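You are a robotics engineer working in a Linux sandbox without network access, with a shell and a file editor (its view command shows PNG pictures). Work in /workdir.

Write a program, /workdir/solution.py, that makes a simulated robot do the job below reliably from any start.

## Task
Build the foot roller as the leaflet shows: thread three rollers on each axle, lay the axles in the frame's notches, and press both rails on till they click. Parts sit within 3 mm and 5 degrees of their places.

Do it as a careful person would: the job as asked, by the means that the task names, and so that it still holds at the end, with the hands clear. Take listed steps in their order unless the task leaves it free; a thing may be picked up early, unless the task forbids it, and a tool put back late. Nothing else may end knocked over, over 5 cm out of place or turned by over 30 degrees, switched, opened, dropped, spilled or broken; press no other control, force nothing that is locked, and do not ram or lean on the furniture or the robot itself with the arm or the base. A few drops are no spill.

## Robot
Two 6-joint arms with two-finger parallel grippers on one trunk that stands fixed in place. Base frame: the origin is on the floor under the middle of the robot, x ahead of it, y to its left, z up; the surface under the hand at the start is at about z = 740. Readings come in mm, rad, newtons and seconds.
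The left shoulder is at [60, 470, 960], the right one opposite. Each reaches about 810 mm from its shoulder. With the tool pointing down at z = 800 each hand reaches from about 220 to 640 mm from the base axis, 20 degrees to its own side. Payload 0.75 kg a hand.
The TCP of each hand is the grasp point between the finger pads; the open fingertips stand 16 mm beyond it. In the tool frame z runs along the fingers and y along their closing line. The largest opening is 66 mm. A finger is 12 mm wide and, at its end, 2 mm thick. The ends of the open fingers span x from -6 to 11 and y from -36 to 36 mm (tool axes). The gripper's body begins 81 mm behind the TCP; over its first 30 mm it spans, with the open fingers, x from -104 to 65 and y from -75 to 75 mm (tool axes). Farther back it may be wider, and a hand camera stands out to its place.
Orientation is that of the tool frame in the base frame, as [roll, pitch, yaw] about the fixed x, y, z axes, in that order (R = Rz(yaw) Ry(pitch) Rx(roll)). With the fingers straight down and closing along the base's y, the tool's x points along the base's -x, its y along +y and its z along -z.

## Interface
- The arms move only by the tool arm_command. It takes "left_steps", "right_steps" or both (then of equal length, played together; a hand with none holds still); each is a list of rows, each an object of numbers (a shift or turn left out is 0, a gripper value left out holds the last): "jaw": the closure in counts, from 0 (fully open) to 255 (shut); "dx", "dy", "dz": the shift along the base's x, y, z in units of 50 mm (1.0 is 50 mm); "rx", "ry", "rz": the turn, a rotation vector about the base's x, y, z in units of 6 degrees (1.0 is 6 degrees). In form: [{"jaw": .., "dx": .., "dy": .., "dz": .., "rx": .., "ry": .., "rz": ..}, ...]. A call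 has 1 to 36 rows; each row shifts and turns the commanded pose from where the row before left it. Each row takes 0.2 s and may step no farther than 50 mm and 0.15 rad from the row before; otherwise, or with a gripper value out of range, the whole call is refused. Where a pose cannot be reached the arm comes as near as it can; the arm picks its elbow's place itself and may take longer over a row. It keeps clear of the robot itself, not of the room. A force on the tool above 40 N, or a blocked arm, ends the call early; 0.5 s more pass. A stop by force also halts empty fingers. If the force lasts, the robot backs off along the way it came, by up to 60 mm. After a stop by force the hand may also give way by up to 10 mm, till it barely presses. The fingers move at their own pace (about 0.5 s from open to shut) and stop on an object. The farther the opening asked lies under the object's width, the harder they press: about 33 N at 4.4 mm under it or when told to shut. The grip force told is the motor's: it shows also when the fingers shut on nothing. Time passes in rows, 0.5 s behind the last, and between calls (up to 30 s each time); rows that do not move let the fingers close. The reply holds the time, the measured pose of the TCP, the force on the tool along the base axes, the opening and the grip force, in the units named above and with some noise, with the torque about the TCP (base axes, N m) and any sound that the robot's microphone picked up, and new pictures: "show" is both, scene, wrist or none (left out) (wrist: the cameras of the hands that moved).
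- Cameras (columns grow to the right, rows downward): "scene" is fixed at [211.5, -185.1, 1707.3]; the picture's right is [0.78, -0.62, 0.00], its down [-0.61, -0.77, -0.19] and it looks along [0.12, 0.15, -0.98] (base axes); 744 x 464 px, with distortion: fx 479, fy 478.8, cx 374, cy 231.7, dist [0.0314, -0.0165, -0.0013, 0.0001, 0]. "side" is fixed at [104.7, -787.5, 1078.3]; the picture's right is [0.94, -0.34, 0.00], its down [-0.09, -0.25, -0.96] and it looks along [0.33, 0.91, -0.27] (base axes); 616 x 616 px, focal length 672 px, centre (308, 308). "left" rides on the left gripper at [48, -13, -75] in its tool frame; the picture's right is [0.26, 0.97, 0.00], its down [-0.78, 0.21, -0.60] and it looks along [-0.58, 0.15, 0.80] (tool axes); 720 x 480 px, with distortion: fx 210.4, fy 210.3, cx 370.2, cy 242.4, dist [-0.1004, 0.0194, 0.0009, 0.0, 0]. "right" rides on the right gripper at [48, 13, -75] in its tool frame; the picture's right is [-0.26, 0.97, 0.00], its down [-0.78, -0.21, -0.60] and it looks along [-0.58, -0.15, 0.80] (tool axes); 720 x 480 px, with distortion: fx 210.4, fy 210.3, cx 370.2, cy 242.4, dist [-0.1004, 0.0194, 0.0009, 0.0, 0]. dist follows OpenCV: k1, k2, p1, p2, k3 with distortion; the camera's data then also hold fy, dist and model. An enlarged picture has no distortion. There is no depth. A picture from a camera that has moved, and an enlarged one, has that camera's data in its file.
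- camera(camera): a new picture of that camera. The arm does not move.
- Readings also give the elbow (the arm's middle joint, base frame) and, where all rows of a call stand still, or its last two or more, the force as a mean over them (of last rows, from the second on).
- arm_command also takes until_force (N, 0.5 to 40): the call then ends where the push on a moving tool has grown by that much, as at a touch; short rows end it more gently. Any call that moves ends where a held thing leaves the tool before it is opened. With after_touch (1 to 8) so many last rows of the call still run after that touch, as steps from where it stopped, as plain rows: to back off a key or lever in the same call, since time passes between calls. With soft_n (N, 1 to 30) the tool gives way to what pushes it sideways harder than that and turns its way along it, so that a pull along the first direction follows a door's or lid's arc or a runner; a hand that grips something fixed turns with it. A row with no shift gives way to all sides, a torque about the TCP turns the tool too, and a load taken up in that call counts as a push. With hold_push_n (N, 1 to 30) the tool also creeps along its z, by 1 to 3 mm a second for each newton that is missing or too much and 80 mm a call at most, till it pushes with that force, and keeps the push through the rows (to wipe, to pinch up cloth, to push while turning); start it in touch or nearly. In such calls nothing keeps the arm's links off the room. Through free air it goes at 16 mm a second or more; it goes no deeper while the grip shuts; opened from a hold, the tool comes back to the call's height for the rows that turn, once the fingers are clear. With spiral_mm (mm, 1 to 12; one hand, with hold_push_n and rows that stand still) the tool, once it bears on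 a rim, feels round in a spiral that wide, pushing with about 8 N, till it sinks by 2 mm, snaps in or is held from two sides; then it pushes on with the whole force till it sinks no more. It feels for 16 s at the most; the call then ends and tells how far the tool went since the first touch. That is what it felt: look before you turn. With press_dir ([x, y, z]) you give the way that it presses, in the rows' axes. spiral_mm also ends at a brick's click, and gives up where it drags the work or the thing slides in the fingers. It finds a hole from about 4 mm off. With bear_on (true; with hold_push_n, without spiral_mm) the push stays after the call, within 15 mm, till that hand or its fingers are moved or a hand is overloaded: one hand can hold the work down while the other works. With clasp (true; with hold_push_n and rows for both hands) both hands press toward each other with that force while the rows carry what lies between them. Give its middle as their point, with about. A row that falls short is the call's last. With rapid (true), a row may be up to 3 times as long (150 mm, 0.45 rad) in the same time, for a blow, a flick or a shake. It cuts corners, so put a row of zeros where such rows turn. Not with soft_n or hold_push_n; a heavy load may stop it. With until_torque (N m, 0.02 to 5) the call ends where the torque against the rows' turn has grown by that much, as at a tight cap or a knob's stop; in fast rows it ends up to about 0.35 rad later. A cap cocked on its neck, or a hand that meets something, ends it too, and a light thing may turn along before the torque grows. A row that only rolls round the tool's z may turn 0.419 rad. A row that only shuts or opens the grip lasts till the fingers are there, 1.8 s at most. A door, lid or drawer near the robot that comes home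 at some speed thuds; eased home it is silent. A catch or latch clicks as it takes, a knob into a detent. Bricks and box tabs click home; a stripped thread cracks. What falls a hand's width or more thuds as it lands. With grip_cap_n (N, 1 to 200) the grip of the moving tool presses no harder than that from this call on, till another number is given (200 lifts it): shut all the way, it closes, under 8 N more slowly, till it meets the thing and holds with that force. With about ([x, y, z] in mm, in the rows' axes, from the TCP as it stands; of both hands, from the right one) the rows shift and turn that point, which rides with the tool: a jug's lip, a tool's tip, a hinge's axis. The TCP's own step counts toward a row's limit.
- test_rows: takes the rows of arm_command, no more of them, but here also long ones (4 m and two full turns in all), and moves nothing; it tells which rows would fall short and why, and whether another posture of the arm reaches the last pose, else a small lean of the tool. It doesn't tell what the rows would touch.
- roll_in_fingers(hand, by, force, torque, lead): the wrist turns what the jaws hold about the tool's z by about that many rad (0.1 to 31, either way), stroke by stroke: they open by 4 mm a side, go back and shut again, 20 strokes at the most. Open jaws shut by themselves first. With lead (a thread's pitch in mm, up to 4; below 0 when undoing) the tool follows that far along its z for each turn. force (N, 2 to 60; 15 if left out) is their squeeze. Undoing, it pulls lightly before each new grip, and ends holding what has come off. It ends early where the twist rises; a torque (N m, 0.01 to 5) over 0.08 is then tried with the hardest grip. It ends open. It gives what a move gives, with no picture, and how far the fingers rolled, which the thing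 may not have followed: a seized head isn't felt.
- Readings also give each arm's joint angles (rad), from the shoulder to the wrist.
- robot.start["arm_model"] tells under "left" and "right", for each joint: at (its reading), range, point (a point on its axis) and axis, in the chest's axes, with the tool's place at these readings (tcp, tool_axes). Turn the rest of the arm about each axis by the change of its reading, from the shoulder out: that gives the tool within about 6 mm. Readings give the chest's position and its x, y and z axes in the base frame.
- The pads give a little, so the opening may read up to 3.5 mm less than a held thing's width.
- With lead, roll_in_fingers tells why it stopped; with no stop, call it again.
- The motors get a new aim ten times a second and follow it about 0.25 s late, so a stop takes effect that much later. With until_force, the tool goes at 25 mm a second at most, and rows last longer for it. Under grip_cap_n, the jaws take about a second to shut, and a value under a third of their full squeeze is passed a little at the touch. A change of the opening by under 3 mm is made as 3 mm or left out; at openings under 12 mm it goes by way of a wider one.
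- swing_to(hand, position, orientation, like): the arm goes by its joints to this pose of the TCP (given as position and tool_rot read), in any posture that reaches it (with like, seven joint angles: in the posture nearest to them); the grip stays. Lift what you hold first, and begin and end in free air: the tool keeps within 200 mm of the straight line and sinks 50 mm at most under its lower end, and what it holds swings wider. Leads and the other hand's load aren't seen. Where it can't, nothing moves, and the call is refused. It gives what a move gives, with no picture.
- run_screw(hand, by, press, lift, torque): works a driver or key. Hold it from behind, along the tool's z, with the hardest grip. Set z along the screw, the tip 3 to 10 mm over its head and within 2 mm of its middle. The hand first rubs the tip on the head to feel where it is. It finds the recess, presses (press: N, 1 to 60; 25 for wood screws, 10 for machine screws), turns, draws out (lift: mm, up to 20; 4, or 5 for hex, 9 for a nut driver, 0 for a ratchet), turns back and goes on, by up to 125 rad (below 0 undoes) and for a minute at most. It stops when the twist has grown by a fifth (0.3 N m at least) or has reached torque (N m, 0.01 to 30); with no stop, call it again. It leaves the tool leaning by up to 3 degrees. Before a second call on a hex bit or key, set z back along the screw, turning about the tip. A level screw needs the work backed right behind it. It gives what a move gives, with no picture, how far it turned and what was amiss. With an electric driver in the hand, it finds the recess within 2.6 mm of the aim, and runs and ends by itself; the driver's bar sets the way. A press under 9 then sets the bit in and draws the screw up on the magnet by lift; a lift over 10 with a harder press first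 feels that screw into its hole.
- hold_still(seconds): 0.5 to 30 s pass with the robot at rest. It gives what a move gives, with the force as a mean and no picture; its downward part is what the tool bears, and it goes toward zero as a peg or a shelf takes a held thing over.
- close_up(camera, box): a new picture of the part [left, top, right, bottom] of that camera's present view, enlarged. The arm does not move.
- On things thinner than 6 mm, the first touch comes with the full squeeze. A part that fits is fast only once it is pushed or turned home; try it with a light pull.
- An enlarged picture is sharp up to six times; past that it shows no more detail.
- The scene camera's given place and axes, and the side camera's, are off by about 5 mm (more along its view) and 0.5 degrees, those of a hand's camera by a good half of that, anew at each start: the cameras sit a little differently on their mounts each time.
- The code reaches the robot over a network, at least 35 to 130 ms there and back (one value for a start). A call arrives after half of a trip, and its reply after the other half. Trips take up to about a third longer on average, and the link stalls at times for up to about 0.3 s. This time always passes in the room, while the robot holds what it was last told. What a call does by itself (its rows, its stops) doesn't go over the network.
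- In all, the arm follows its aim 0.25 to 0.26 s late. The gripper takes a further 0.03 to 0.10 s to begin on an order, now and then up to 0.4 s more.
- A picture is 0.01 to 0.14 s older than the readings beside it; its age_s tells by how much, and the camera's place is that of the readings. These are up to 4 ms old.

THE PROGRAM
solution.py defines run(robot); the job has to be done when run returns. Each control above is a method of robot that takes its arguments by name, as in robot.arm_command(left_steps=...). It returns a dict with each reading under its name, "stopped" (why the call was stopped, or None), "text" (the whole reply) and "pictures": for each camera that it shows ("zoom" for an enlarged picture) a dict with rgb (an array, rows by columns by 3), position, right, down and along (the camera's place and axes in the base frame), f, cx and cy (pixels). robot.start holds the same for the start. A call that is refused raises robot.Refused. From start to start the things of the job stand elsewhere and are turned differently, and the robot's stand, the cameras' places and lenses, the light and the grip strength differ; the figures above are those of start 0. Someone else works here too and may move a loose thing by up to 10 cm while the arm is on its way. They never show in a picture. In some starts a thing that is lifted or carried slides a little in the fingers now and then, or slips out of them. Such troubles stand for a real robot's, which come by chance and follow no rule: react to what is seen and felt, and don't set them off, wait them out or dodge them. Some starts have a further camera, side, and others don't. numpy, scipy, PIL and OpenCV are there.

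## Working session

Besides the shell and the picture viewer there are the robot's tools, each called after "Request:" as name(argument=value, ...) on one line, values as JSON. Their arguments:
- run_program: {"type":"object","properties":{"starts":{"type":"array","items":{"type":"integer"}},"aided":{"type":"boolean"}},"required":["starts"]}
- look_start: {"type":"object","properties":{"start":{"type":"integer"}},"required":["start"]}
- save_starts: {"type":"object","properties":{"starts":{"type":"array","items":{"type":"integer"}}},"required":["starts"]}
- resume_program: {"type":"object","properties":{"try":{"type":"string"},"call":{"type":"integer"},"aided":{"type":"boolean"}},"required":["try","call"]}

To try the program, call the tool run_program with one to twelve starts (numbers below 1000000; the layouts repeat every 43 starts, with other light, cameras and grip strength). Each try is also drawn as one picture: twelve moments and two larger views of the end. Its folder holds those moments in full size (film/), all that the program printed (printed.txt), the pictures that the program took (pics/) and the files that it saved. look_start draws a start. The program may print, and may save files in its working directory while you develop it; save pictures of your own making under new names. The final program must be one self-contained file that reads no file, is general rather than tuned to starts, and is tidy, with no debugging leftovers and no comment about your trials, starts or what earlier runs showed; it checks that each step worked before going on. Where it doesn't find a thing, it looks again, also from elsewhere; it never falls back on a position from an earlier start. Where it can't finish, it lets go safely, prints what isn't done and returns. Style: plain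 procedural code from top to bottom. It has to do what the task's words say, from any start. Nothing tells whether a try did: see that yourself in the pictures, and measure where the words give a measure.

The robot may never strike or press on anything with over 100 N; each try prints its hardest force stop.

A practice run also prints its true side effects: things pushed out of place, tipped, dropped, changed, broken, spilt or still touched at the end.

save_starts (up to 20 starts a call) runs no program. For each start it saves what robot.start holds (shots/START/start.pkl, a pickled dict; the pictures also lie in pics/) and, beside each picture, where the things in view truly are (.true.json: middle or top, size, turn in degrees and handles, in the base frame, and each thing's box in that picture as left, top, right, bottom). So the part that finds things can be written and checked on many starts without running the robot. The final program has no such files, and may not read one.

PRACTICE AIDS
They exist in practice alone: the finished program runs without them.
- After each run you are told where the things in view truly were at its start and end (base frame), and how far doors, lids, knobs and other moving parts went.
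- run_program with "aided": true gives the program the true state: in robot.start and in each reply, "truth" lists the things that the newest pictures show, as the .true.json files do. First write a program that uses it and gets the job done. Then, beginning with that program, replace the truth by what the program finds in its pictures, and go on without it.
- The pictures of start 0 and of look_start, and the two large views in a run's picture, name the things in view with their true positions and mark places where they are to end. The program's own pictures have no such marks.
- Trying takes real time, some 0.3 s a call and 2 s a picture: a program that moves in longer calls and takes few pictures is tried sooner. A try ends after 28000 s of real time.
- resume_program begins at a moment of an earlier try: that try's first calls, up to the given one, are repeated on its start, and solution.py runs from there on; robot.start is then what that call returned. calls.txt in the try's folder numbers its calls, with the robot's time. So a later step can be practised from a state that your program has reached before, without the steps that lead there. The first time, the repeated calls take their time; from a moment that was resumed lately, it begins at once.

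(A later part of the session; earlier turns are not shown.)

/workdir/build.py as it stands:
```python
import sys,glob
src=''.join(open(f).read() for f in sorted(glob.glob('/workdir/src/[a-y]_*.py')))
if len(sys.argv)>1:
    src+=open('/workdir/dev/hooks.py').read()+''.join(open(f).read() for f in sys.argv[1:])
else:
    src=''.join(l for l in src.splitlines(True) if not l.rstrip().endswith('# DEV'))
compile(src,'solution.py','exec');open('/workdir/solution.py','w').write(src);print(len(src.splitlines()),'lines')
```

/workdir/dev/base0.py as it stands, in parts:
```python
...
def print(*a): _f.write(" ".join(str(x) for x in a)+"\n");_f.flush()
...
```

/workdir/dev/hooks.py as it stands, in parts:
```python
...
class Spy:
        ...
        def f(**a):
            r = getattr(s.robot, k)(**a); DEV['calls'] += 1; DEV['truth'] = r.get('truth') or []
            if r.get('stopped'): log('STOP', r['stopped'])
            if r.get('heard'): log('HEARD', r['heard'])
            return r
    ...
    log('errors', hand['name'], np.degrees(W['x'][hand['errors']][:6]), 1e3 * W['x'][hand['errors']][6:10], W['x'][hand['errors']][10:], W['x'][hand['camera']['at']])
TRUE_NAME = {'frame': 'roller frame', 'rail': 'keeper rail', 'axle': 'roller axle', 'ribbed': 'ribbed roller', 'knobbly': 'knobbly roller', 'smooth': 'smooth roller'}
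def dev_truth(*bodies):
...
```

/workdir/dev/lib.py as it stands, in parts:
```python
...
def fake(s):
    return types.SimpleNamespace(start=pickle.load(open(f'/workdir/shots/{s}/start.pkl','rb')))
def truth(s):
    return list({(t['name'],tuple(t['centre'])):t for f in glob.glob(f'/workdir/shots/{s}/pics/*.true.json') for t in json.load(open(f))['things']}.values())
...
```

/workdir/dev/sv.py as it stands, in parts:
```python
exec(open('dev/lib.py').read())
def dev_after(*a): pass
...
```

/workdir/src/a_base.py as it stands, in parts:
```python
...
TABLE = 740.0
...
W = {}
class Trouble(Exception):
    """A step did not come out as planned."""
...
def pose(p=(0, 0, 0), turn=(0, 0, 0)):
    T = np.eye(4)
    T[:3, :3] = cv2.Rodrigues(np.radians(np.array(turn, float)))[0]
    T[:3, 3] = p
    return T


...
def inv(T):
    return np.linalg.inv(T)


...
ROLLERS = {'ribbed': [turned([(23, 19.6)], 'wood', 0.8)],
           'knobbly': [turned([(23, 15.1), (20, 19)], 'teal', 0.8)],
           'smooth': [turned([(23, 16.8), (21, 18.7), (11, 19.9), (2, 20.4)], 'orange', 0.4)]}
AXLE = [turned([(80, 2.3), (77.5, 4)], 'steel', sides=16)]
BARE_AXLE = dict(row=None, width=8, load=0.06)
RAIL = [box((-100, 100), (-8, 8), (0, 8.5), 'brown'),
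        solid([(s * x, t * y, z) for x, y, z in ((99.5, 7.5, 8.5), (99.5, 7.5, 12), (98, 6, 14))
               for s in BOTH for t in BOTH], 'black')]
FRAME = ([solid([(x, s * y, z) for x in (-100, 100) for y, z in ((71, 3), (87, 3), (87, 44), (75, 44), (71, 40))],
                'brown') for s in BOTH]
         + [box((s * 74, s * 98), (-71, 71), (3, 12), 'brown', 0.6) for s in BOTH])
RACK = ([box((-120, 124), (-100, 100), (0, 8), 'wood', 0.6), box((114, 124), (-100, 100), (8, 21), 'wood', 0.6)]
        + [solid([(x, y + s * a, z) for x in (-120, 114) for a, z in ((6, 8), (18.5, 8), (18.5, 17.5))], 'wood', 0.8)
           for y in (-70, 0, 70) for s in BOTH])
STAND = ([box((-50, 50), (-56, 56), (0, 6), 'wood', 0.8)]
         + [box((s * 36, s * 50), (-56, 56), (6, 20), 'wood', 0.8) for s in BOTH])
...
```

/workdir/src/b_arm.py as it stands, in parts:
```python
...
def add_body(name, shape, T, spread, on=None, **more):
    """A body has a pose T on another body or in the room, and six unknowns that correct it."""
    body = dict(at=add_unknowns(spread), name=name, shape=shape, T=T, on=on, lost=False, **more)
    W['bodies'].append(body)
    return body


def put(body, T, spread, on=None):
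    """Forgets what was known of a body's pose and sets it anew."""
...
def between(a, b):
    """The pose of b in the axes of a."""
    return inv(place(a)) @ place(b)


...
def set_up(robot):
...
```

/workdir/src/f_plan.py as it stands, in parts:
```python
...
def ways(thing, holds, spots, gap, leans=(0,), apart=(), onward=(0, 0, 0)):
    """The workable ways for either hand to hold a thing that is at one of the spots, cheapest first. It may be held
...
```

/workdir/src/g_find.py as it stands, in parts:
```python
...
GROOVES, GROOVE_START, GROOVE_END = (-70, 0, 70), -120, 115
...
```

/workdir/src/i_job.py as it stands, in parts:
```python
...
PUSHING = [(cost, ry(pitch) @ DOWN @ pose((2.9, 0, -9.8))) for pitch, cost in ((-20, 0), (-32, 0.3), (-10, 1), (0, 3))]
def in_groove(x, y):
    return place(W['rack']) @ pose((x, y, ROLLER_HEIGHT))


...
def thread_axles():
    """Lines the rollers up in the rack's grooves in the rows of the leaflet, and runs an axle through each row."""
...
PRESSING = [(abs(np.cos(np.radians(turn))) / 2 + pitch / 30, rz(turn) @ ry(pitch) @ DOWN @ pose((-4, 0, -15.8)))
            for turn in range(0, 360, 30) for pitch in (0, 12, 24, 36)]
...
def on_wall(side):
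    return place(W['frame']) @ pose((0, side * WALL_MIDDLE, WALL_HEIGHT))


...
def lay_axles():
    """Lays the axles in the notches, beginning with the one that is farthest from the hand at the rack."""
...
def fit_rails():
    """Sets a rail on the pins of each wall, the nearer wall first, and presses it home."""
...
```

```bash
cd /workdir && cat > dev/pl.py <<'E'
exec(open('dev/lib.py').read())
OUT=[]
def log(*a):
    if a[0]=='DRAG': OUT.append('DRAG%s(%.0f,%.1f)'%(a[1][:2].round().astype(int),a[2],a[3]))
def nothing(*a,**k): pass
dev_ckpt=dev_truth=dev_plan=park=travel=look=look_round=confirm=settle=loosen=start_afresh=nothing
def world(n):
    set_up(fake(n));T=truth(n)
    get=lambda k:[t for t in T if t['name']==k]
    flat=np.ones(6);f=get('roller frame')[0];sm=get('smooth roller')[0]['centre'];o=np.array([sm[0]-508,sm[1]-225,0])
    W['frame']=add_body('frame',FRAME,pose(f['centre'][:2]+[TABLE],(0,0,f['yaw'])),flat,width=16,load=0)
    W['rack']=add_body('rack',RACK,pose(o+[430,155,TABLE]),flat);W['stand']=add_body('stand',STAND,pose(o+[420,-270,TABLE]),flat)
    W['rails']=[add_body('rail',RAIL,pose(t['centre'][:2]+[TABLE],(0,0,t['yaw'])),flat,width=16,load=.03) for t in get('keeper rail')]
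    W['axles']=[add_body('axle',AXLE,pose(o+[420,y,762]),flat,**BARE_AXLE) for y in (-231,-271,-307)]
    K=dict(r='ribbed',k='knobbly',s='smooth')
    W['rollers']=[add_body(K[k],ROLLERS[K[k]],pose((x,y,28)),flat,W['rack'],width=40,load=.03) for (y,x),k in zip(itertools.product(GROOVES,(-78,0,78)),'rkkkkrrrs')]
def fetch(thing,plan):
    OUT.append('%s:%s%.0f'%(thing['name'][:2],plan['take']['hand']['name'][0]+(plan['put']['hand']['name'][0] if 'given' in plan else ''),plan['cost']) if plan['cost']<np.inf else thing['name']+':INF')
    if plan['cost']==np.inf: raise Trouble()
    h=plan['put']['hand'];put(thing,inv(plan['put']['grip']),np.ones(6),h);h['T']=plan['put']['spot']@plan['put']['grip'];h['held']=thing;return h
def take_hold(thing,way):
    h=way['hand'];h['T']=way['spot']@way['grip'];put(thing,between(h,thing),np.ones(6),h)
def move(hand,goal,*a,**k): hand['T']=goal
def let_go(hand,*a): hand['held']=None
bring_over=hover=look_at_held=check_seat=nothing
def push_along(y,start,end,pushed):
    o=ways(None, PUSHING, [in_groove(start, y)], 0, apart=pushed, onward=(in_groove(end, y) - in_groove(start, y))[:3, 3])
    OUT.append('p%.0f'%o[0]['cost']);return o[0]['hand'],end
def press(rail,side):
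    o=ways(rail, PRESSING, [on_wall(side)@pose((0,0,19))], 0);OUT.append('P%.0f/%.0f'%(o[0]['cost'],np.degrees(np.arccos(min(1,-o[0]['grip'][2,2])))));rail['home']=True
for n in map(int,sys.argv[1:]):
    OUT.clear();world(n);t=time.time()
    try: thread_axles();OUT.append('|');lay_axles();OUT.append('|');fit_rails()
    except Trouble: pass
    print(n,' '.join(o for o in OUT if o not in('p1','p2')),'%.0fs'%(time.time()-t),flush=True)
E
export OMP_NUM_THREADS=1 OPENBLAS_NUM_THREADS=1; (python3 dev/pl.py $(seq 0 21) > /tmp/a.txt 2>&1 &); python3 dev/pl.py $(seq 22 42) > /tmp/b.txt 2>&1; sleep 20; cat /tmp/a.txt /tmp/b.txt
```

```text
Traceback (most recent call last):
  File "/workdir/dev/pl.py", line 33, in <module>
    try: thread_axles();OUT.append('|');lay_axles();OUT.append('|');fit_rails()
         ~~~~~~~~~~~~^^
  File "/workdir/src/i_job.py", line 180, in thread_axles
    skewer(min(rows))
    ~~~~~~^^^^^^^^^^^
  File "/workdir/src/i_job.py", line 138, in skewer
    log('  x %.0f' % x, twist(inv(goal(x)) @ place(axle)), hand['force'])  # DEV
                                                           ~~~~^^^^^^^^^
KeyError: 'force'
Traceback (most recent call last):
  File "/workdir/dev/pl.py", line 33, in <module>
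    try: thread_axles();OUT.append('|');lay_axles();OUT.append('|');fit_rails()
         ~~~~~~~~~~~~^^
  File "/workdir/src/i_job.py", line 180, in thread_axles
    skewer(min(rows))
    ~~~~~~^^^^^^^^^^^
  File "/workdir/src/i_job.py", line 138, in skewer
    log('  x %.0f' % x, twist(inv(goal(x)) @ place(axle)), hand['force'])  # DEV
                                                           ~~~~^^^^^^^^^
KeyError: 'force'
```

```bash
cd /workdir && sed -i "s/    flat=np.ones(6);f=get/    for h in W['hands']: h['force']=0\n    flat=np.ones(6);f=get/" dev/pl.py; export OMP_NUM_THREADS=1 OPENBLAS_NUM_THREADS=1; python3 dev/pl.py $(seq 0 21) > /tmp/a.txt 2>&1 & python3 dev/pl.py $(seq 22 42) > /tmp/b.txt 2>&1; wait; cat /tmp/a.txt /tmp/b.txt
```

```text
0 ri:l2 kn:l1 sm:l2 ri:l2 kn:l2 ax:rl7 ax:rl7 ax:rl7 | ax:l5 ax:l3 ax:l3 | ra:r2 P1/0 ra:r3 P2/12 19s
1 ri:l2 kn:l1 sm:l2 ri:l2 kn:l2 ax:rl7 ax:rl7 ax:rl7 | ax:l7 ax:l4 ax:l3 | ra:r3 P1/0 DRAG[-34  -9](622,0.9) ra:r2 P2/12 22s
2 ri:l1 kn:l1 sm:l1 ri:l1 kn:l2 ax:rl7 ax:rl7 ax:rl7 | ax:l6 ax:l4 ax:l3 | ra:r2 P1/12 DRAG[-87  23](668,1.0) ra:r3 P3/12 21s
3 ri:l2 kn:l2 sm:l2 ri:l2 kn:l2 ax:r3 ax:rl7 ax:rl7 | ax:lr8 ax:r3 ax:l3 | ra:r5 P1/0 ra:r2 P1/0 19s
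4 ri:l1 kn:l1 sm:l1 ri:l1 kn:l1 ax:rl7 ax:rl7 ax:rl7 | ax:l3 ax:l3 ax:l2 | ra:l2 P1/12 DRAG[-68  18](685,1.1) ra:l3 P3/24 17s
5 ri:l1 kn:l1 sm:l1 ri:l1 kn:l1 ax:rl7 ax:rl7 ax:rl7 | ax:l3 ax:l3 ax:l2 | ra:r6 P1/12 DRAG[-43  25](689,1.1) ra:l6 P3/24 17s
6 ri:l1 kn:l1 sm:l1 ri:l1 kn:l2 ax:rl7 ax:rl7 ax:rl7 | DRAG[-10  17](652,1.1) ax:l5 ax:l3 ax:l3 | ra:r2 P1/12 DRAG[-92 -25](691,1.1) ra:r6 P2/12 18s
7 ri:l1 kn:l1 sm:l1 ri:l1 kn:l2 ax:rl7 ax:rl7 ax:rl7 | DRAG[-7 13](635,0.9) ax:l4 ax:l3 ax:l2 | ra:r2 P1/0 DRAG[-92 -25](675,1.0) ra:l5 P2/12 18s
8 ri:l1 kn:l1 sm:l1 ri:l1 kn:l2 ax:rl7 ax:rl7 ax:rl7 | DRAG[-7 13](651,1.0) ax:l5 ax:l4 ax:l3 | ra:r4 P1/12 DRAG[-53 -14](682,1.1) ra:lr7 P3/24 18s
9 ri:l1 kn:l1 sm:l2 ri:l1 kn:l1 ax:rl7 ax:rl7 ax:rl7 | DRAG[-28  28](684,1.1) ax:l3 ax:l2 ax:l2 | ra:l3 P1/0 DRAG[-35   0](669,1.0) ra:l7 P3/24 15s
10 ri:l2 kn:l2 sm:l2 ri:l2 kn:l2 ax:r6 ax:rl7 ax:rl7 | ax:lr8 ax:r7 ax:l5 | ra:r2 P1/0 ra:r8 P3/24 19s
11 ri:l2 kn:l1 sm:l2 ri:l2 kn:l2 ax:rl7 ax:rl7 ax:rl7 | ax:l7 ax:l4 ax:l3 | ra:r5 P1/0 DRAG[-34  -9](621,0.9) ra:r2 P2/12 19s
12 ri:l1 kn:l1 sm:l2 ri:l1 kn:l1 ax:rl7 ax:rl7 ax:rl7 | DRAG[-32  32](675,1.1) ax:l2 ax:l2 ax:l2 | ra:l2 P1/0 DRAG[-65   0](669,1.0) ra:l4 P2/24 15s
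13 ri:l1 kn:l1 sm:l1 ri:l1 kn:l2 ax:rl7 ax:rl7 ax:rl7 | ax:l6 ax:l3 ax:l3 | ra:r3 P1/0 DRAG[-45   0](669,1.0) ra:r5 P3/24 21s
14 ri:l1 kn:l1 sm:l2 ri:l2 kn:l2 ax:rl7 ax:rl7 ax:rl7 | DRAG[-20 -35](673,1.1) ax:lr9 ax:lr9 ax:l5 | ra:r2 P1/0 DRAG[-92  25](663,1.0) ra:r7 P2/12 23s
15 ri:l1 kn:l1 sm:l2 ri:l2 kn:l2 ax:rl7 ax:rl7 ax:rl7 | DRAG[-22 -13](674,1.0) ax:lr8 ax:lr10 ax:l6 | ra:r2 P1/0 DRAG[-48  27](660,1.0) ra:r3 P3/24 22s
16 ri:l2 kn:l1 sm:l2 ri:l2 kn:l2 ax:rl7 ax:rl7 ax:rl7 | ax:l7 ax:l4 ax:l3 | ra:r2 P1/0 ra:r2 P2/12 21s
17 ri:l2 kn:l1 sm:l2 ri:l2 kn:l2 ax:rl7 ax:rl7 ax:rl7 | ax:lr9 ax:l4 ax:l3 | ra:r2 P1/0 ra:r3 P2/12 21s
18 ri:l1 kn:l1 sm:l1 ri:l1 kn:l2 ax:rl7 ax:rl7 ax:rl7 | ax:l5 ax:l3 ax:l3 | ra:r6 P1/0 DRAG[-26 -15](672,1.0) ra:r5 P3/24 18s
19 ri:l2 kn:l2 sm:l2 ri:l2 kn:l2 ax:r3 ax:rl7 ax:rl7 | ax:lr8 ax:r3 ax:l3 | ra:r2 P1/0 ra:r3 P1/0 21s
20 ri:l1 kn:l1 sm:l1 ri:l2 kn:l2 ax:rl7 ax:rl7 ax:rl7 | ax:l4 ax:l3 ax:l2 | ra:r6 P1/12 DRAG[-35 -35](686,1.1) ra:r4 P3/24 18s
21 ri:l1 kn:l1 sm:l1 ri:l1 kn:l2 ax:rl7 ax:rl7 ax:rl7 | DRAG[-55   0](638,1.1) ax:l3 ax:l3 ax:l2 | ra:r2 P1/0 DRAG[-72 -19](654,1.0) ra:l5 P2/12 19s
22 ri:l1 kn:l1 sm:l1 ri:l1 kn:l1 ax:rl7 ax:rl7 ax:rl7 | ax:l4 ax:l3 ax:l2 | ra:l2 P2/12 DRAG[-56  32](707,1.1) ra:l6 P3/24 17s
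23 ri:l2 kn:l1 sm:l2 ri:l2 kn:l2 ax:rl7 ax:rl7 ax:rl7 | ax:l7 ax:l5 ax:l4 | ra:r2 P2/12 ra:r2 P1/0 23s
24 ri:l1 kn:l1 sm:l1 ri:l1 kn:l2 ax:rl7 ax:rl7 ax:rl7 | ax:l5 ax:l3 ax:l2 | ra:r2 P1/12 DRAG[-48 -28](686,1.0) ra:r4 P3/24 18s
25 ri:l1 kn:l1 sm:l2 ri:l2 kn:l2 ax:rl7 ax:rl7 ax:rl7 | DRAG[-30 -18](633,0.9) ax:lr8 ax:l5 ax:l4 | ra:r2 P1/0 DRAG[-43  12](617,0.9) ra:r2 P2/12 22s
26 ri:l2 kn:l1 sm:l2 ri:l2 kn:l2 ax:rl7 ax:rl7 ax:rl7 | ax:l7 ax:l4 ax:l3 | ra:r2 P1/0 DRAG[-34  -9](622,0.9) ra:r3 P2/12 21s
27 ri:l1 kn:l1 sm:l1 ri:l1 kn:l2 ax:rl7 ax:rl7 ax:rl7 | ax:l7 ax:l4 ax:l3 | ra:r2 P1/12 DRAG[-95   0](691,1.1) ra:l5 P3/24 21s
28 ri:l1 kn:l1 sm:l2 ri:l2 kn:l2 ax:rl7 ax:rl7 ax:rl7 | DRAG[-87 -23](684,1.1) ax:lr8 ax:l5 ax:l3 | ra:r2 P1/0 DRAG[-34  -9](623,0.9) ra:r3 P2/12 21s
29 ri:l1 kn:l1 sm:l1 ri:l1 kn:l2 ax:rl7 ax:rl7 ax:rl7 | DRAG[-22  12](631,0.9) ax:l4 ax:l3 ax:l2 | ra:l2 P1/12 DRAG[-68 -18](652,0.9) ra:r2 P2/12 19s
30 ri:l1 kn:l1 sm:l1 ri:l1 kn:l2 ax:rl7 ax:rl7 ax:rl7 | ax:l7 ax:l4 ax:l3 | ra:r2 P1/12 DRAG[-95   0](700,1.1) ra:r3 P3/24 20s
31 ri:l1 kn:l1 sm:l1 ri:l1 kn:l2 ax:rl7 ax:rl7 ax:rl7 | DRAG[-72  19](645,1.0) ax:l3 ax:l3 ax:l2 | ra:r2 P1/0 ra:l5 P3/24 19s
32 ri:l1 kn:l1 sm:l2 ri:l1 kn:l2 ax:rl7 ax:rl7 ax:rl7 | DRAG[-35  35](693,1.1) ax:l3 ax:l3 ax:l2 | ra:l2 P1/0 ra:r3 P2/24 14s
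33 ri:l2 kn:l1 sm:l2 ri:l2 kn:l2 ax:rl7 ax:rl7 ax:rl7 | ax:l5 ax:l3 ax:l3 | ra:r2 P1/0 DRAG[-26 -15](619,0.9) ra:r3 P2/12 17s
34 ri:l1 kn:l1 sm:l1 ri:l1 kn:l2 ax:rl7 ax:rl7 ax:rl7 | DRAG[-7 13](622,0.9) ax:l4 ax:l3 ax:l2 | ra:l2 P1/12 DRAG[-80   0](648,0.9) ra:r3 P2/12 18s
35 ri:l1 kn:l1 sm:l1 ri:l1 kn:l2 ax:rl7 ax:rl7 ax:rl7 | DRAG[-65   0](636,1.0) ax:l3 ax:l3 ax:l2 | ra:r2 P1/0 DRAG[-53 -14](634,0.9) ra:r2 P2/12 19s
36 ri:l1 kn:l1 sm:l2 ri:l1 kn:l1 ax:rl7 ax:rl7 ax:rl7 | DRAG[-14  14](674,1.1) ax:l3 ax:l2 ax:l2 | ra:l3 P1/0 DRAG[-35   0](681,1.0) ra:l7 P3/24 15s
37 ri:l2 kn:l2 sm:l3 ri:l2 kn:l3 ax:rl7 ax:rl7 ax:rl7 | DRAG[-10 -17](674,1.0) ax:lr9 ax:lr9 ax:l7 | ra:r5 P3/24 ra:r4 P1/12 24s
38 ri:l1 kn:l1 sm:l1 ri:l1 kn:l2 ax:rl7 ax:rl7 ax:rl7 | DRAG[-43  25](650,1.0) ax:l4 ax:l3 ax:l2 | ra:r3 P1/0 DRAG[-82 -22](664,1.0) ra:l4 P2/12 18s
39 ri:l1 kn:l1 sm:l2 ri:l2 kn:l2 ax:rl7 ax:rl7 ax:rl7 | ax:lr8 ax:l7 ax:l4 | ra:r2 P1/0 DRAG[-85   0](663,1.0) ra:r4 P2/12 20s
40 ri:l2 kn:l1 sm:l2 ri:l2 kn:l2 ax:rl7 ax:rl7 ax:rl7 | ax:l7 ax:l4 ax:l3 | ra:r2 P1/0 ra:r4 P2/24 22s
41 ri:l1 kn:l1 sm:l1 ri:l1 kn:l2 ax:rl7 ax:rl7 ax:rl7 | ax:l6 ax:l4 ax:l3 | ra:l3 P2/24 ra:r2 P1/12 18s
42 ri:l1 kn:l1 sm:l1 ri:l1 kn:l2 ax:rl7 ax:rl7 ax:rl7 | ax:l4 ax:l3 ax:l2 | ra:r2 P1/0 ra:l2 P2/12 18s
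```

```bash
cd /workdir && python3 build.py dev/none.py && cat > st.sh <<'E'
#!/bin/bash
# summary of the runs with this number
for d in /workdir/runs/$1_start*; do echo "== $(basename $d): $(tail -1 $d/out.txt)"; grep -E "${2:-TROUBLE|STOP|HEARD|DRAG|Traceback}" $d/out.txt | cut -c1-${3:-170} | head -${4:-14}; done
E
chmod +x st.sh
```

```text
1657 lines
```

Request:
run_program(starts=[2,5,14,19], aided=true)

```text
start 2: the program ran to its end; ended at 956 s after 696 calls; force stops 0; side effects: none; picture: runs/028_start2/film.png
truly, at the start (base frame, mm): roller frame middle [509.0, -47.0, 766.0], turned -99.0 degrees; roller axle middle [470.0, -181.0, 762.0], turned -90.0 degrees; ribbed roller middle [402.0, 275.0, 768.0], turned -90.0 degrees; knobbly roller middle [402.0, 205.0, 768.0], turned -90.0 degrees; ribbed roller middle [480.0, 275.0, 768.0], turned -90.0 degrees; roller axle middle [470.0, -220.0, 762.0], turned -90.0 degrees; knobbly roller middle [480.0, 205.0, 768.0], turned -90.0 degrees; smooth roller middle [558.0, 275.0, 768.0], turned -90.0 degrees; knobbly roller middle [480.0, 135.0, 768.0], turned -90.0 degrees; roller axle middle [470.0, -257.0, 762.0], turned -90.0 degrees; ribbed roller middle [558.0, 205.0, 768.0], turned -90.0 degrees; knobbly roller middle [558.0, 135.0, 768.0], turned -90.0 degrees; ribbed roller middle [402.0, 135.0, 768.0], turned -90.0 degrees; keeper rail middle [288.0, 53.0, 747.0], turned -87.0 degrees; keeper rail middle [377.0, -54.0, 747.0], turned -86.0 degrees; star knob middle [385.0, -445.0, 750.0], turned 90.0 degrees
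truly, at the end (base frame, mm): roller frame middle [434.0, -35.0, 766.0], turned -101.0 degrees; roller axle middle [434.0, -35.0, 779.0], turned -101.0 degrees; ribbed roller middle [399.0, 28.0, 778.0], turned -102.0 degrees; knobbly roller middle [422.0, -88.0, 778.0], turned -101.0 degrees; ribbed roller middle [467.0, -97.0, 778.0], turned -101.0 degrees; roller axle middle [445.0, 19.0, 779.0], turned -102.0 degrees; knobbly roller middle [444.0, 19.0, 778.0], turned -102.0 degrees; smooth roller middle [433.0, -35.0, 778.0], turned -101.0 degrees; knobbly roller middle [388.0, -26.0, 778.0], turned -101.0 degrees; roller axle middle [422.0, -88.0, 779.0], turned -101.0 degrees; ribbed roller middle [489.0, 10.0, 778.0], turned -102.0 degrees; knobbly roller middle [478.0, -44.0, 778.0], turned -101.0 degrees; ribbed roller middle [376.0, -79.0, 778.0], turned -101.0 degrees; keeper rail middle [511.0, -50.0, 792.0], turned -101.0 degrees; keeper rail middle [356.0, -19.0, 792.0], turned 79.0 degrees; star knob middle [385.0, -445.0, 750.0], turned 90.0 degrees
The foot roller is built.

start 5: the program ran to its end; ended at 421 s after 304 calls; force stops 0; side effects: none; picture: runs/028_start5/film.png
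truly, at the start (base frame, mm): roller frame middle [503.0, 19.0, 766.0], turned -89.0 degrees; roller axle middle [470.0, -131.0, 762.0], turned -90.0 degrees; ribbed roller middle [402.0, 325.0, 768.0], turned -90.0 degrees; knobbly roller middle [402.0, 255.0, 768.0], turned -90.0 degrees; ribbed roller middle [480.0, 325.0, 768.0], turned -90.0 degrees; roller axle middle [470.0, -170.0, 762.0], turned -90.0 degrees; knobbly roller middle [480.0, 255.0, 768.0], turned -90.0 degrees; smooth roller middle [558.0, 325.0, 768.0], turned -90.0 degrees; knobbly roller middle [480.0, 185.0, 768.0], turned -90.0 degrees; roller axle middle [470.0, -207.0, 762.0], turned -90.0 degrees; ribbed roller middle [558.0, 255.0, 768.0], turned -90.0 degrees; knobbly roller middle [558.0, 185.0, 768.0], turned -90.0 degrees; ribbed roller middle [402.0, 185.0, 768.0], turned -90.0 degrees; keeper rail middle [335.0, -26.0, 747.0], turned 95.0 degrees; keeper rail middle [384.0, 47.0, 747.0], turned 87.0 degrees; scrap tray middle [490.0, 480.0, 755.0], turned -88.0 degrees
truly, at the end (base frame, mm): roller frame middle [503.0, 19.0, 766.0], turned -89.0 degrees; roller axle middle [527.0, 185.0, 767.0], turned 90.0 degrees; ribbed roller middle [480.0, 255.0, 768.0], turned -90.0 degrees; knobbly roller middle [441.0, 325.0, 768.0], turned -90.0 degrees; ribbed roller middle [487.0, 325.0, 768.0], turned -90.0 degrees; roller axle middle [470.0, -170.0, 762.0], turned -90.0 degrees; knobbly roller middle [526.0, 255.0, 768.0], turned -90.0 degrees; smooth roller middle [526.0, 185.0, 768.0], turned -90.0 degrees; knobbly roller middle [480.0, 185.0, 768.0], turned -90.0 degrees; roller axle middle [470.0, -207.0, 762.0], turned -90.0 degrees; ribbed roller middle [572.0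, 255.0, 768.0], turned -90.0 degrees; knobbly roller middle [572.0, 185.0, 768.0], turned -90.0 degrees; ribbed roller middle [384.0, 325.0, 768.0], turned -90.0 degrees; keeper rail middle [335.0, -26.0, 747.0], turned 95.0 degrees; keeper rail middle [384.0, 47.0, 747.0], turned 87.0 degrees; star knob middle [385.0, -395.0, 750.0], turned 90.0 degrees
Trouble: the axle cannot be brought to its place
Trouble: the axle cannot be brought to its place
Trouble: the axle cannot be brought to its place
Trouble: the axle cannot be brought to its place
Trouble: the axle cannot be brought to its place
Trouble: the axle cannot be brought to its place
Trouble: the axle cannot be brought to its place
enough

start 14: the program ran to its end; ended at 1096 s after 791 calls; force stops 1, the hardest at 41 N; side effects: none; picture: runs/028_start14/film.png
truly, at the start (base frame, mm): roller frame middle [556.0, -72.0, 766.0], turned -91.0 degrees; roller axle middle [520.0, -231.0, 762.0], turned -90.0 degrees; ribbed roller middle [452.0, 225.0, 768.0], turned -90.0 degrees; knobbly roller middle [452.0, 155.0, 768.0], turned -90.0 degrees; ribbed roller middle [530.0, 225.0, 768.0], turned -90.0 degrees; roller axle middle [520.0, -271.0, 762.0], turned -90.0 degrees; knobbly roller middle [530.0, 155.0, 768.0], turned -90.0 degrees; smooth roller middle [608.0, 225.0, 768.0], turned -90.0 degrees; knobbly roller middle [530.0, 85.0, 768.0], turned -90.0 degrees; roller axle middle [520.0, -307.0, 762.0], turned -90.0 degrees; ribbed roller middle [608.0, 155.0, 768.0], turned -90.0 degrees; knobbly roller middle [608.0, 85.0, 768.0], turned -90.0 degrees; ribbed roller middle [452.0, 85.0, 768.0], turned -90.0 degrees; keeper rail middle [351.0, 198.0, 747.0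], turned -105.0 degrees; keeper rail middle [406.0, -99.0, 747.0], turned -93.0 degrees; scrap tray middle [540.0, 380.0, 755.0], turned -88.0 degrees
truly, at the end (base frame, mm): roller frame middle [452.0, -113.0, 766.0], turned -91.0 degrees; roller axle middle [454.0, -113.0, 779.0], turned 89.0 degrees; ribbed roller middle [408.0, -58.0, 778.0], turned -91.0 degrees; knobbly roller middle [452.0, -169.0, 778.0], turned 89.0 degrees; ribbed roller middle [405.0, -168.0, 778.0], turned 89.0 degrees; roller axle middle [455.0, -58.0, 779.0], turned -91.0 degrees; knobbly roller middle [454.0, -59.0, 778.0], turned -91.0 degrees; smooth roller middle [453.0, -113.0, 778.0], turned 89.0 degrees; knobbly roller middle [499.0, -114.0, 778.0], turned 89.0 degrees; roller axle middle [452.0, -169.0, 779.0], turned 89.0 degrees; ribbed roller middle [500.0, -59.0, 778.0], turned -91.0 degrees; knobbly roller middle [407.0, -112.0, 778.0], turned 89.0 degrees; ribbed roller middle [498.0, -169.0, 778.0], turned 89.0 degrees; keeper rail middle [531.0, -115.0, 792.0], turned -91.0 degrees; keeper rail middle [373.0, -112.0, 792.0], turned -91.0 degrees; star knob middle [435.0, -495.0, 750.0], turned 90.0 degrees
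Trouble: the axle slipped out of the fingers
Trouble: stopped in row 12 (right hand): the force on the tool passed its limit at 41 N (the readings are from after the stop); the commanded pose is now the measured one
The foot roller is built.

start 19: the program ran to its end; ended at 811 s after 573 calls; force stops 0; side effects: none; picture: runs/028_start19/film.png
truly, at the start (base frame, mm): roller frame middle [414.0, -123.0, 766.0], turned -87.0 degrees; roller axle middle [370.0, -281.0, 762.0], turned -90.0 degrees; ribbed roller middle [302.0, 175.0, 768.0], turned -90.0 degrees; knobbly roller middle [302.0, 105.0, 768.0], turned -90.0 degrees; ribbed roller middle [380.0, 175.0, 768.0], turned -90.0 degrees; roller axle middle [370.0, -321.0, 762.0], turned -90.0 degrees; knobbly roller middle [380.0, 105.0, 768.0], turned -90.0 degrees; smooth roller middle [458.0, 175.0, 768.0], turned -90.0 degrees; knobbly roller middle [380.0, 35.0, 768.0], turned -90.0 degrees; roller axle middle [370.0, -357.0, 762.0], turned -90.0 degrees; ribbed roller middle [458.0, 105.0, 768.0], turned -90.0 degrees; knobbly roller middle [458.0, 35.0, 768.0], turned -90.0 degrees; ribbed roller middle [302.0, 35.0, 768.0], turned -90.0 degrees; keeper rail middle [212.0, -184.0, 747.0], turned 92.0 degrees; keeper rail middle [268.0, -119.0, 747.0], turned -87.0 degrees; leaflet middle [622.0, -65.0, 873.0], turned -91.0 degrees
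truly, at the end (base frame, mm): roller frame middle [416.0, -123.0, 766.0], turned -87.0 degrees; roller axle middle [428.0, 34.0, 773.0], turned -92.0 degrees; ribbed roller middle [380.0, 105.0, 768.0], turned -90.0 degrees; knobbly roller middle [418.0, -178.0, 778.0], turned 93.0 degrees; ribbed roller middle [372.0, -180.0, 778.0], turned 93.0 degrees; roller axle middle [427.0, 105.0, 767.0], turned -90.0 degrees; knobbly roller middle [426.0, 105.0, 768.0], turned -90.0 degrees; smooth roller middle [426.0, 35.0, 773.0], turned -91.0 degrees; knobbly roller middle [379.0, 35.0, 769.0], turned -91.0 degrees; roller axle middle [416.0, -178.0, 779.0], turned 93.0 degrees; ribbed roller middle [472.0, 105.0, 768.0], turned -90.0 degrees; knobbly roller middle [473.0, 34.0, 777.0], turned -90.0 degrees; ribbed roller middle [464.0, -175.0, 778.0], turned 93.0 degrees; keeper rail middle [212.0, -184.0, 747.0], turned 92.0 degrees; keeper rail middle [268.0, -119.0, 747.0], turned -87.0 degrees; leaflet middle [623.0, -65.0, 873.0], turned -91.0 degrees
Trouble: the rollers did not close up
Trouble: the rollers did not close up
Trouble: the rollers did not close up
Trouble: the axle did not come between the fingers
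Trouble: the axle did not come between the fingers
Trouble: the axle did not come between the fingers
Trouble: the axle slipped out of the fingers
enough
```

```bash
cd /workdir; ./st.sh 028; grep -E "search|errors" runs/028_start5/out.txt | cut -c1-200 | head -24; grep TRUE runs/028_start5/out.txt | head -15 | cut -c1-140
```

```text
== 028_start14: 791 END cpu 88
231 STOP stopped in row 4 (right hand): the held thing left the tool; the commanded pose is now the measured one
232 TROUBLE the axle slipped out of the fingers | command < drive < move < travel < hand_over < fetch < skewer < thread_axles
466 DRAG [-20. -34.6 0. ] 669.1442329227481 1.0943612826184013
719 STOP stopped in row 12 (right hand): the force on the tool passed its limit at 41 N (the readings are from after the stop); the commanded pose is now the measured one
719 HEARD snap
721 TROUBLE stopped in row 12 (right hand): the force on the tool passed its limit at 41 N (the readings are from after the stop); the commanded pose is now the measured 
722 DRAG [-85. 0. 0.] 658.5202174181219 0.9516115823812379
786 HEARD snap
== 028_start19: 573 END cpu 63
208 TROUBLE the rollers did not close up | close_up_row < skewer < thread_axles
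271 TROUBLE the rollers did not close up | close_up_row < skewer < thread_axles
347 TROUBLE the rollers did not close up | close_up_row < skewer < thread_axles
374 TROUBLE the axle did not come between the fingers | grasp < hand_over < fetch < skewer < thread_axles
394 TROUBLE the axle did not come between the fingers | grasp < hand_over < fetch < skewer < thread_axles
410 TROUBLE the axle did not come between the fingers | grasp < hand_over < fetch < skewer < thread_axles
572 STOP stopped in row 6 (right hand): the held thing left the tool; the commanded pose is now the measured one
573 TROUBLE the axle slipped out of the fingers | command < drive < move < fetch < seat < lay_axles
== 028_start2: 696 END cpu 73
620 HEARD snap
623 DRAG [-86.9 23.3 0. ] 669.4105647942604 1.0414023458615884
692 HEARD snap
== 028_start5: 304 END cpu 41
302 TROUBLE the axle cannot be brought to its place | fetch < skewer < thread_axles
304 TROUBLE the axle cannot be brought to its place | fetch < skewer < thread_axles
304 TROUBLE the axle cannot be brought to its place | fetch < skewer < thread_axles
304 TROUBLE the axle cannot be brought to its place | fetch < skewer < thread_axles
304 TROUBLE the axle cannot be brought to its place | fetch < skewer < thread_axles
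304 TROUBLE the axle cannot be brought to its place | fetch < skewer < thread_axles
304 TROUBLE the axle cannot be brought to its place | fetch < skewer < thread_axles
  3 search rack scene 480 0.70/0.96@[476. 272. 740. 2.]
  3 search frame scene 480 0.76/0.98@[499. 36. 740. -90.] 0.62/0.39@[497. 36. 740. 2.]
  3 search stand scene 480 0.75/0.83@[ 467. -153. 740. 2.] 0.69/0.60@[ 465. -153. 740. 86.] 0.59/0.28@[ 463. -147. 740. -66.] 0.57/0.19@[ 467. -153. 740. -26.]
  3 search rail scene 480 0.80/0.84@[381. 66. 740. 86.] 0.77/0.94@[332. -12. 740. -86.]
  3 search rail scene 480 0.80/0.84@[381. 66. 740. 86.]
  4 search knobbly scene 165 0.95/0.93@[ 77. -70. 28. 0.] 0.93/0.93@[-1. 0. 28. 0.] 0.87/0.93@[ 77. -70. 28. 0.] 0.87/0.93@[ 77. -70. 28. 0.]
  5 search knobbly scene 165 0.95/0.93@[-0. 0. 28. 0.] 0.86/0.93@[-0. 0. 28. 0.] 0.85/0.93@[ 0. 0. 28. 0.] 0.84/0.93@[ 0. 0. 28. 0.]
  5 search smooth scene 165 0.95/0.92@[78. 70. 28. 0.] 0.89/0.92@[78. 70. 28. 0.] 0.89/0.92@[78. 70. 28. 0.] 0.88/0.92@[77. 70. 28. 0.]
  5 search knobbly scene 165 0.95/0.93@[ -0. -70. 28. 0.] 0.85/0.93@[ 0. -70. 28. 0.] 0.85/0.93@[ 0. -70. 28. 0.] 0.83/0.93@[ 0. -70. 28. 0.]
  5 search knobbly scene 165 0.94/0.91@[-78. 0. 28. 0.] 0.84/0.91@[-78. 0. 28. 0.] 0.84/0.91@[-78. 0. 28. 0.] 0.83/0.91@[-78. 0. 28. 0.]
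  5 search ribbed scene 165 0.90/0.50@[-73. -70. 28. 0.] 0.90/0.83@[ 1. 70. 28. 0.] 0.86/0.82@[-76. 70. 28. 0.]
  5 search ribbed scene 165 0.90/0.50@[-73. -70. 28. 0.] 0.86/0.82@[-76. 70. 28. 0.] 0.75/0.78@[-74. 70. 28. 0.]
  5 search ribbed scene 165 0.90/0.50@[-73. -70. 28. 0.] 0.72/0.50@[81. 0. 28. 0.]
  5 search ribbed scene 165 0.78/0.50@[85. 0. 28. 0.]
  6 search axle scene 165 0.67/0.88@[ 468. -193. 757. 2.] 0.56/0.37@[334. -51. 758. -86.]
  6 search axle scene 165 0.67/0.90@[ 468. -117. 757. 2.] 0.56/0.41@[334. -51. 758. -86.]
  6 search axle scene 165 0.66/0.85@[ 468. -156. 757. 2.] 0.56/0.41@[334. -51. 758. -86.]
 14 errors left [ 0.3 -0.7 0.7 -3.1 -2.1 -4.2] [ 0.4 2.3 6.1 -3.9] [-6.5 3.5 0.2] [-0.9 -0.1 -0. -0.1 0. -0.2]
 23 errors right [ 1. 0.6 -0.3 -0.7 0.6 3.7] [-0.5 -1.2 -0.9 -5.4] [1.9 6.4 0.7] [ 0.8 3.5 1.6 -0.3 0. -0.1]
304 errors left [ 0.5 -0.1 0.1 -3. -1.7 -3.8] [0. 0.1 3.1 5.1] [-9.8 5.6 -1.3] [-1.1 -0.3 0.1 -0.2 0.1 -0.2]
304 errors right [ 0.6 0.5 -0.4 -0.6 0.6 3.3] [-0.4 -0.2 -1.3 -7.6] [1.7 8.2 0.7] [ 0.7 3.4 1.5 -0.4 0. -0.1]
304 errors left [ 0.5 -0.1 0.1 -3. -1.7 -3.8] [0. 0.1 3.1 5.1] [-9.8 5.6 -1.3] [-1.1 -0.3 0.1 -0.2 0.1 -0.2]
304 errors right [ 0.6 0.5 -0.4 -0.6 0.6 3.3] [-0.4 -0.2 -1.3 -7.6] [1.7 8.2 0.7] [ 0.7 3.4 1.5 -0.4 0. -0.1]
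304 errors left [ 0.5 -0.1 0.1 -3. -1.7 -3.8] [0. 0.1 3.1 5.1] [-9.8 5.6 -1.3] [-1.1 -0.3 0.1 -0.2 0.1 -0.2]
 24 TRUE frame [503.0, 19.0, 766.0] -89.0 0 est-true [-2.5 12.4 0.1] hd -88.3 pitch -0.0
 24 TRUE rail [335.0, -26.0, 747.0] 95.0 0 est-true [-2.5 11.6 0.1] hd -85.1 pitch 0.0
 24 TRUE rail [384.0, 47.0, 747.0] 87.0 0 est-true [-2.6 18.1 0.1] hd 86.9 pitch 0.0
 24 TRUE knobbly [558.0, 185.0, 768.0] -90.0 90 est-true [-3.7 12.2 0.5] hd 0.2 pitch 0.2
 24 TRUE knobbly [480.0, 255.0, 768.0] -90.0 90 est-true [-3.7 11.8 0.1] hd 0.2 pitch 0.2
 24 TRUE smooth [558.0, 325.0, 768.0] -90.0 90 est-true [-4. 12.2 0.3] hd 0.2 pitch 0.2
 24 TRUE knobbly [480.0, 185.0, 768.0] -90.0 90 est-true [-3.5 12. 0.1] hd 0.2 pitch 0.2
 24 TRUE knobbly [402.0, 255.0, 768.0] -90.0 90 est-true [-3.6 11.6 -0.2] hd 0.2 pitch 0.2
 24 TRUE ribbed [480.0, 325.0, 768.0] -90.0 90 est-true [-2.3 12. 0.1] hd 0.2 pitch 0.2
 24 TRUE ribbed [402.0, 325.0, 768.0] -90.0 90 est-true [-3.1 11.7 -0.2] hd 0.2 pitch 0.2
 24 TRUE ribbed [402.0, 185.0, 768.0] -90.0 90 est-true [ 1.3 11.7 -0.1] hd 0.2 pitch 0.2
 24 TRUE ribbed [558.0, 255.0, 768.0] -90.0 90 est-true [ 3.8 12.2 0.4] hd 0.2 pitch 0.2
 24 TRUE axle [470.0, -207.0, 762.0] -90.0 90 est-true [ 1. 9.7 -12.5] hd 0.2 pitch 0.5
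 24 TRUE axle [470.0, -131.0, 762.0] -90.0 90 est-true [-2.1 12. 0.2] hd 0.0 pitch -0.7
 24 TRUE axle [470.0, -170.0, 762.0] -90.0 90 est-true [ 1.5 10.4 -16. ] hd 0.1 pitch 0.3
```

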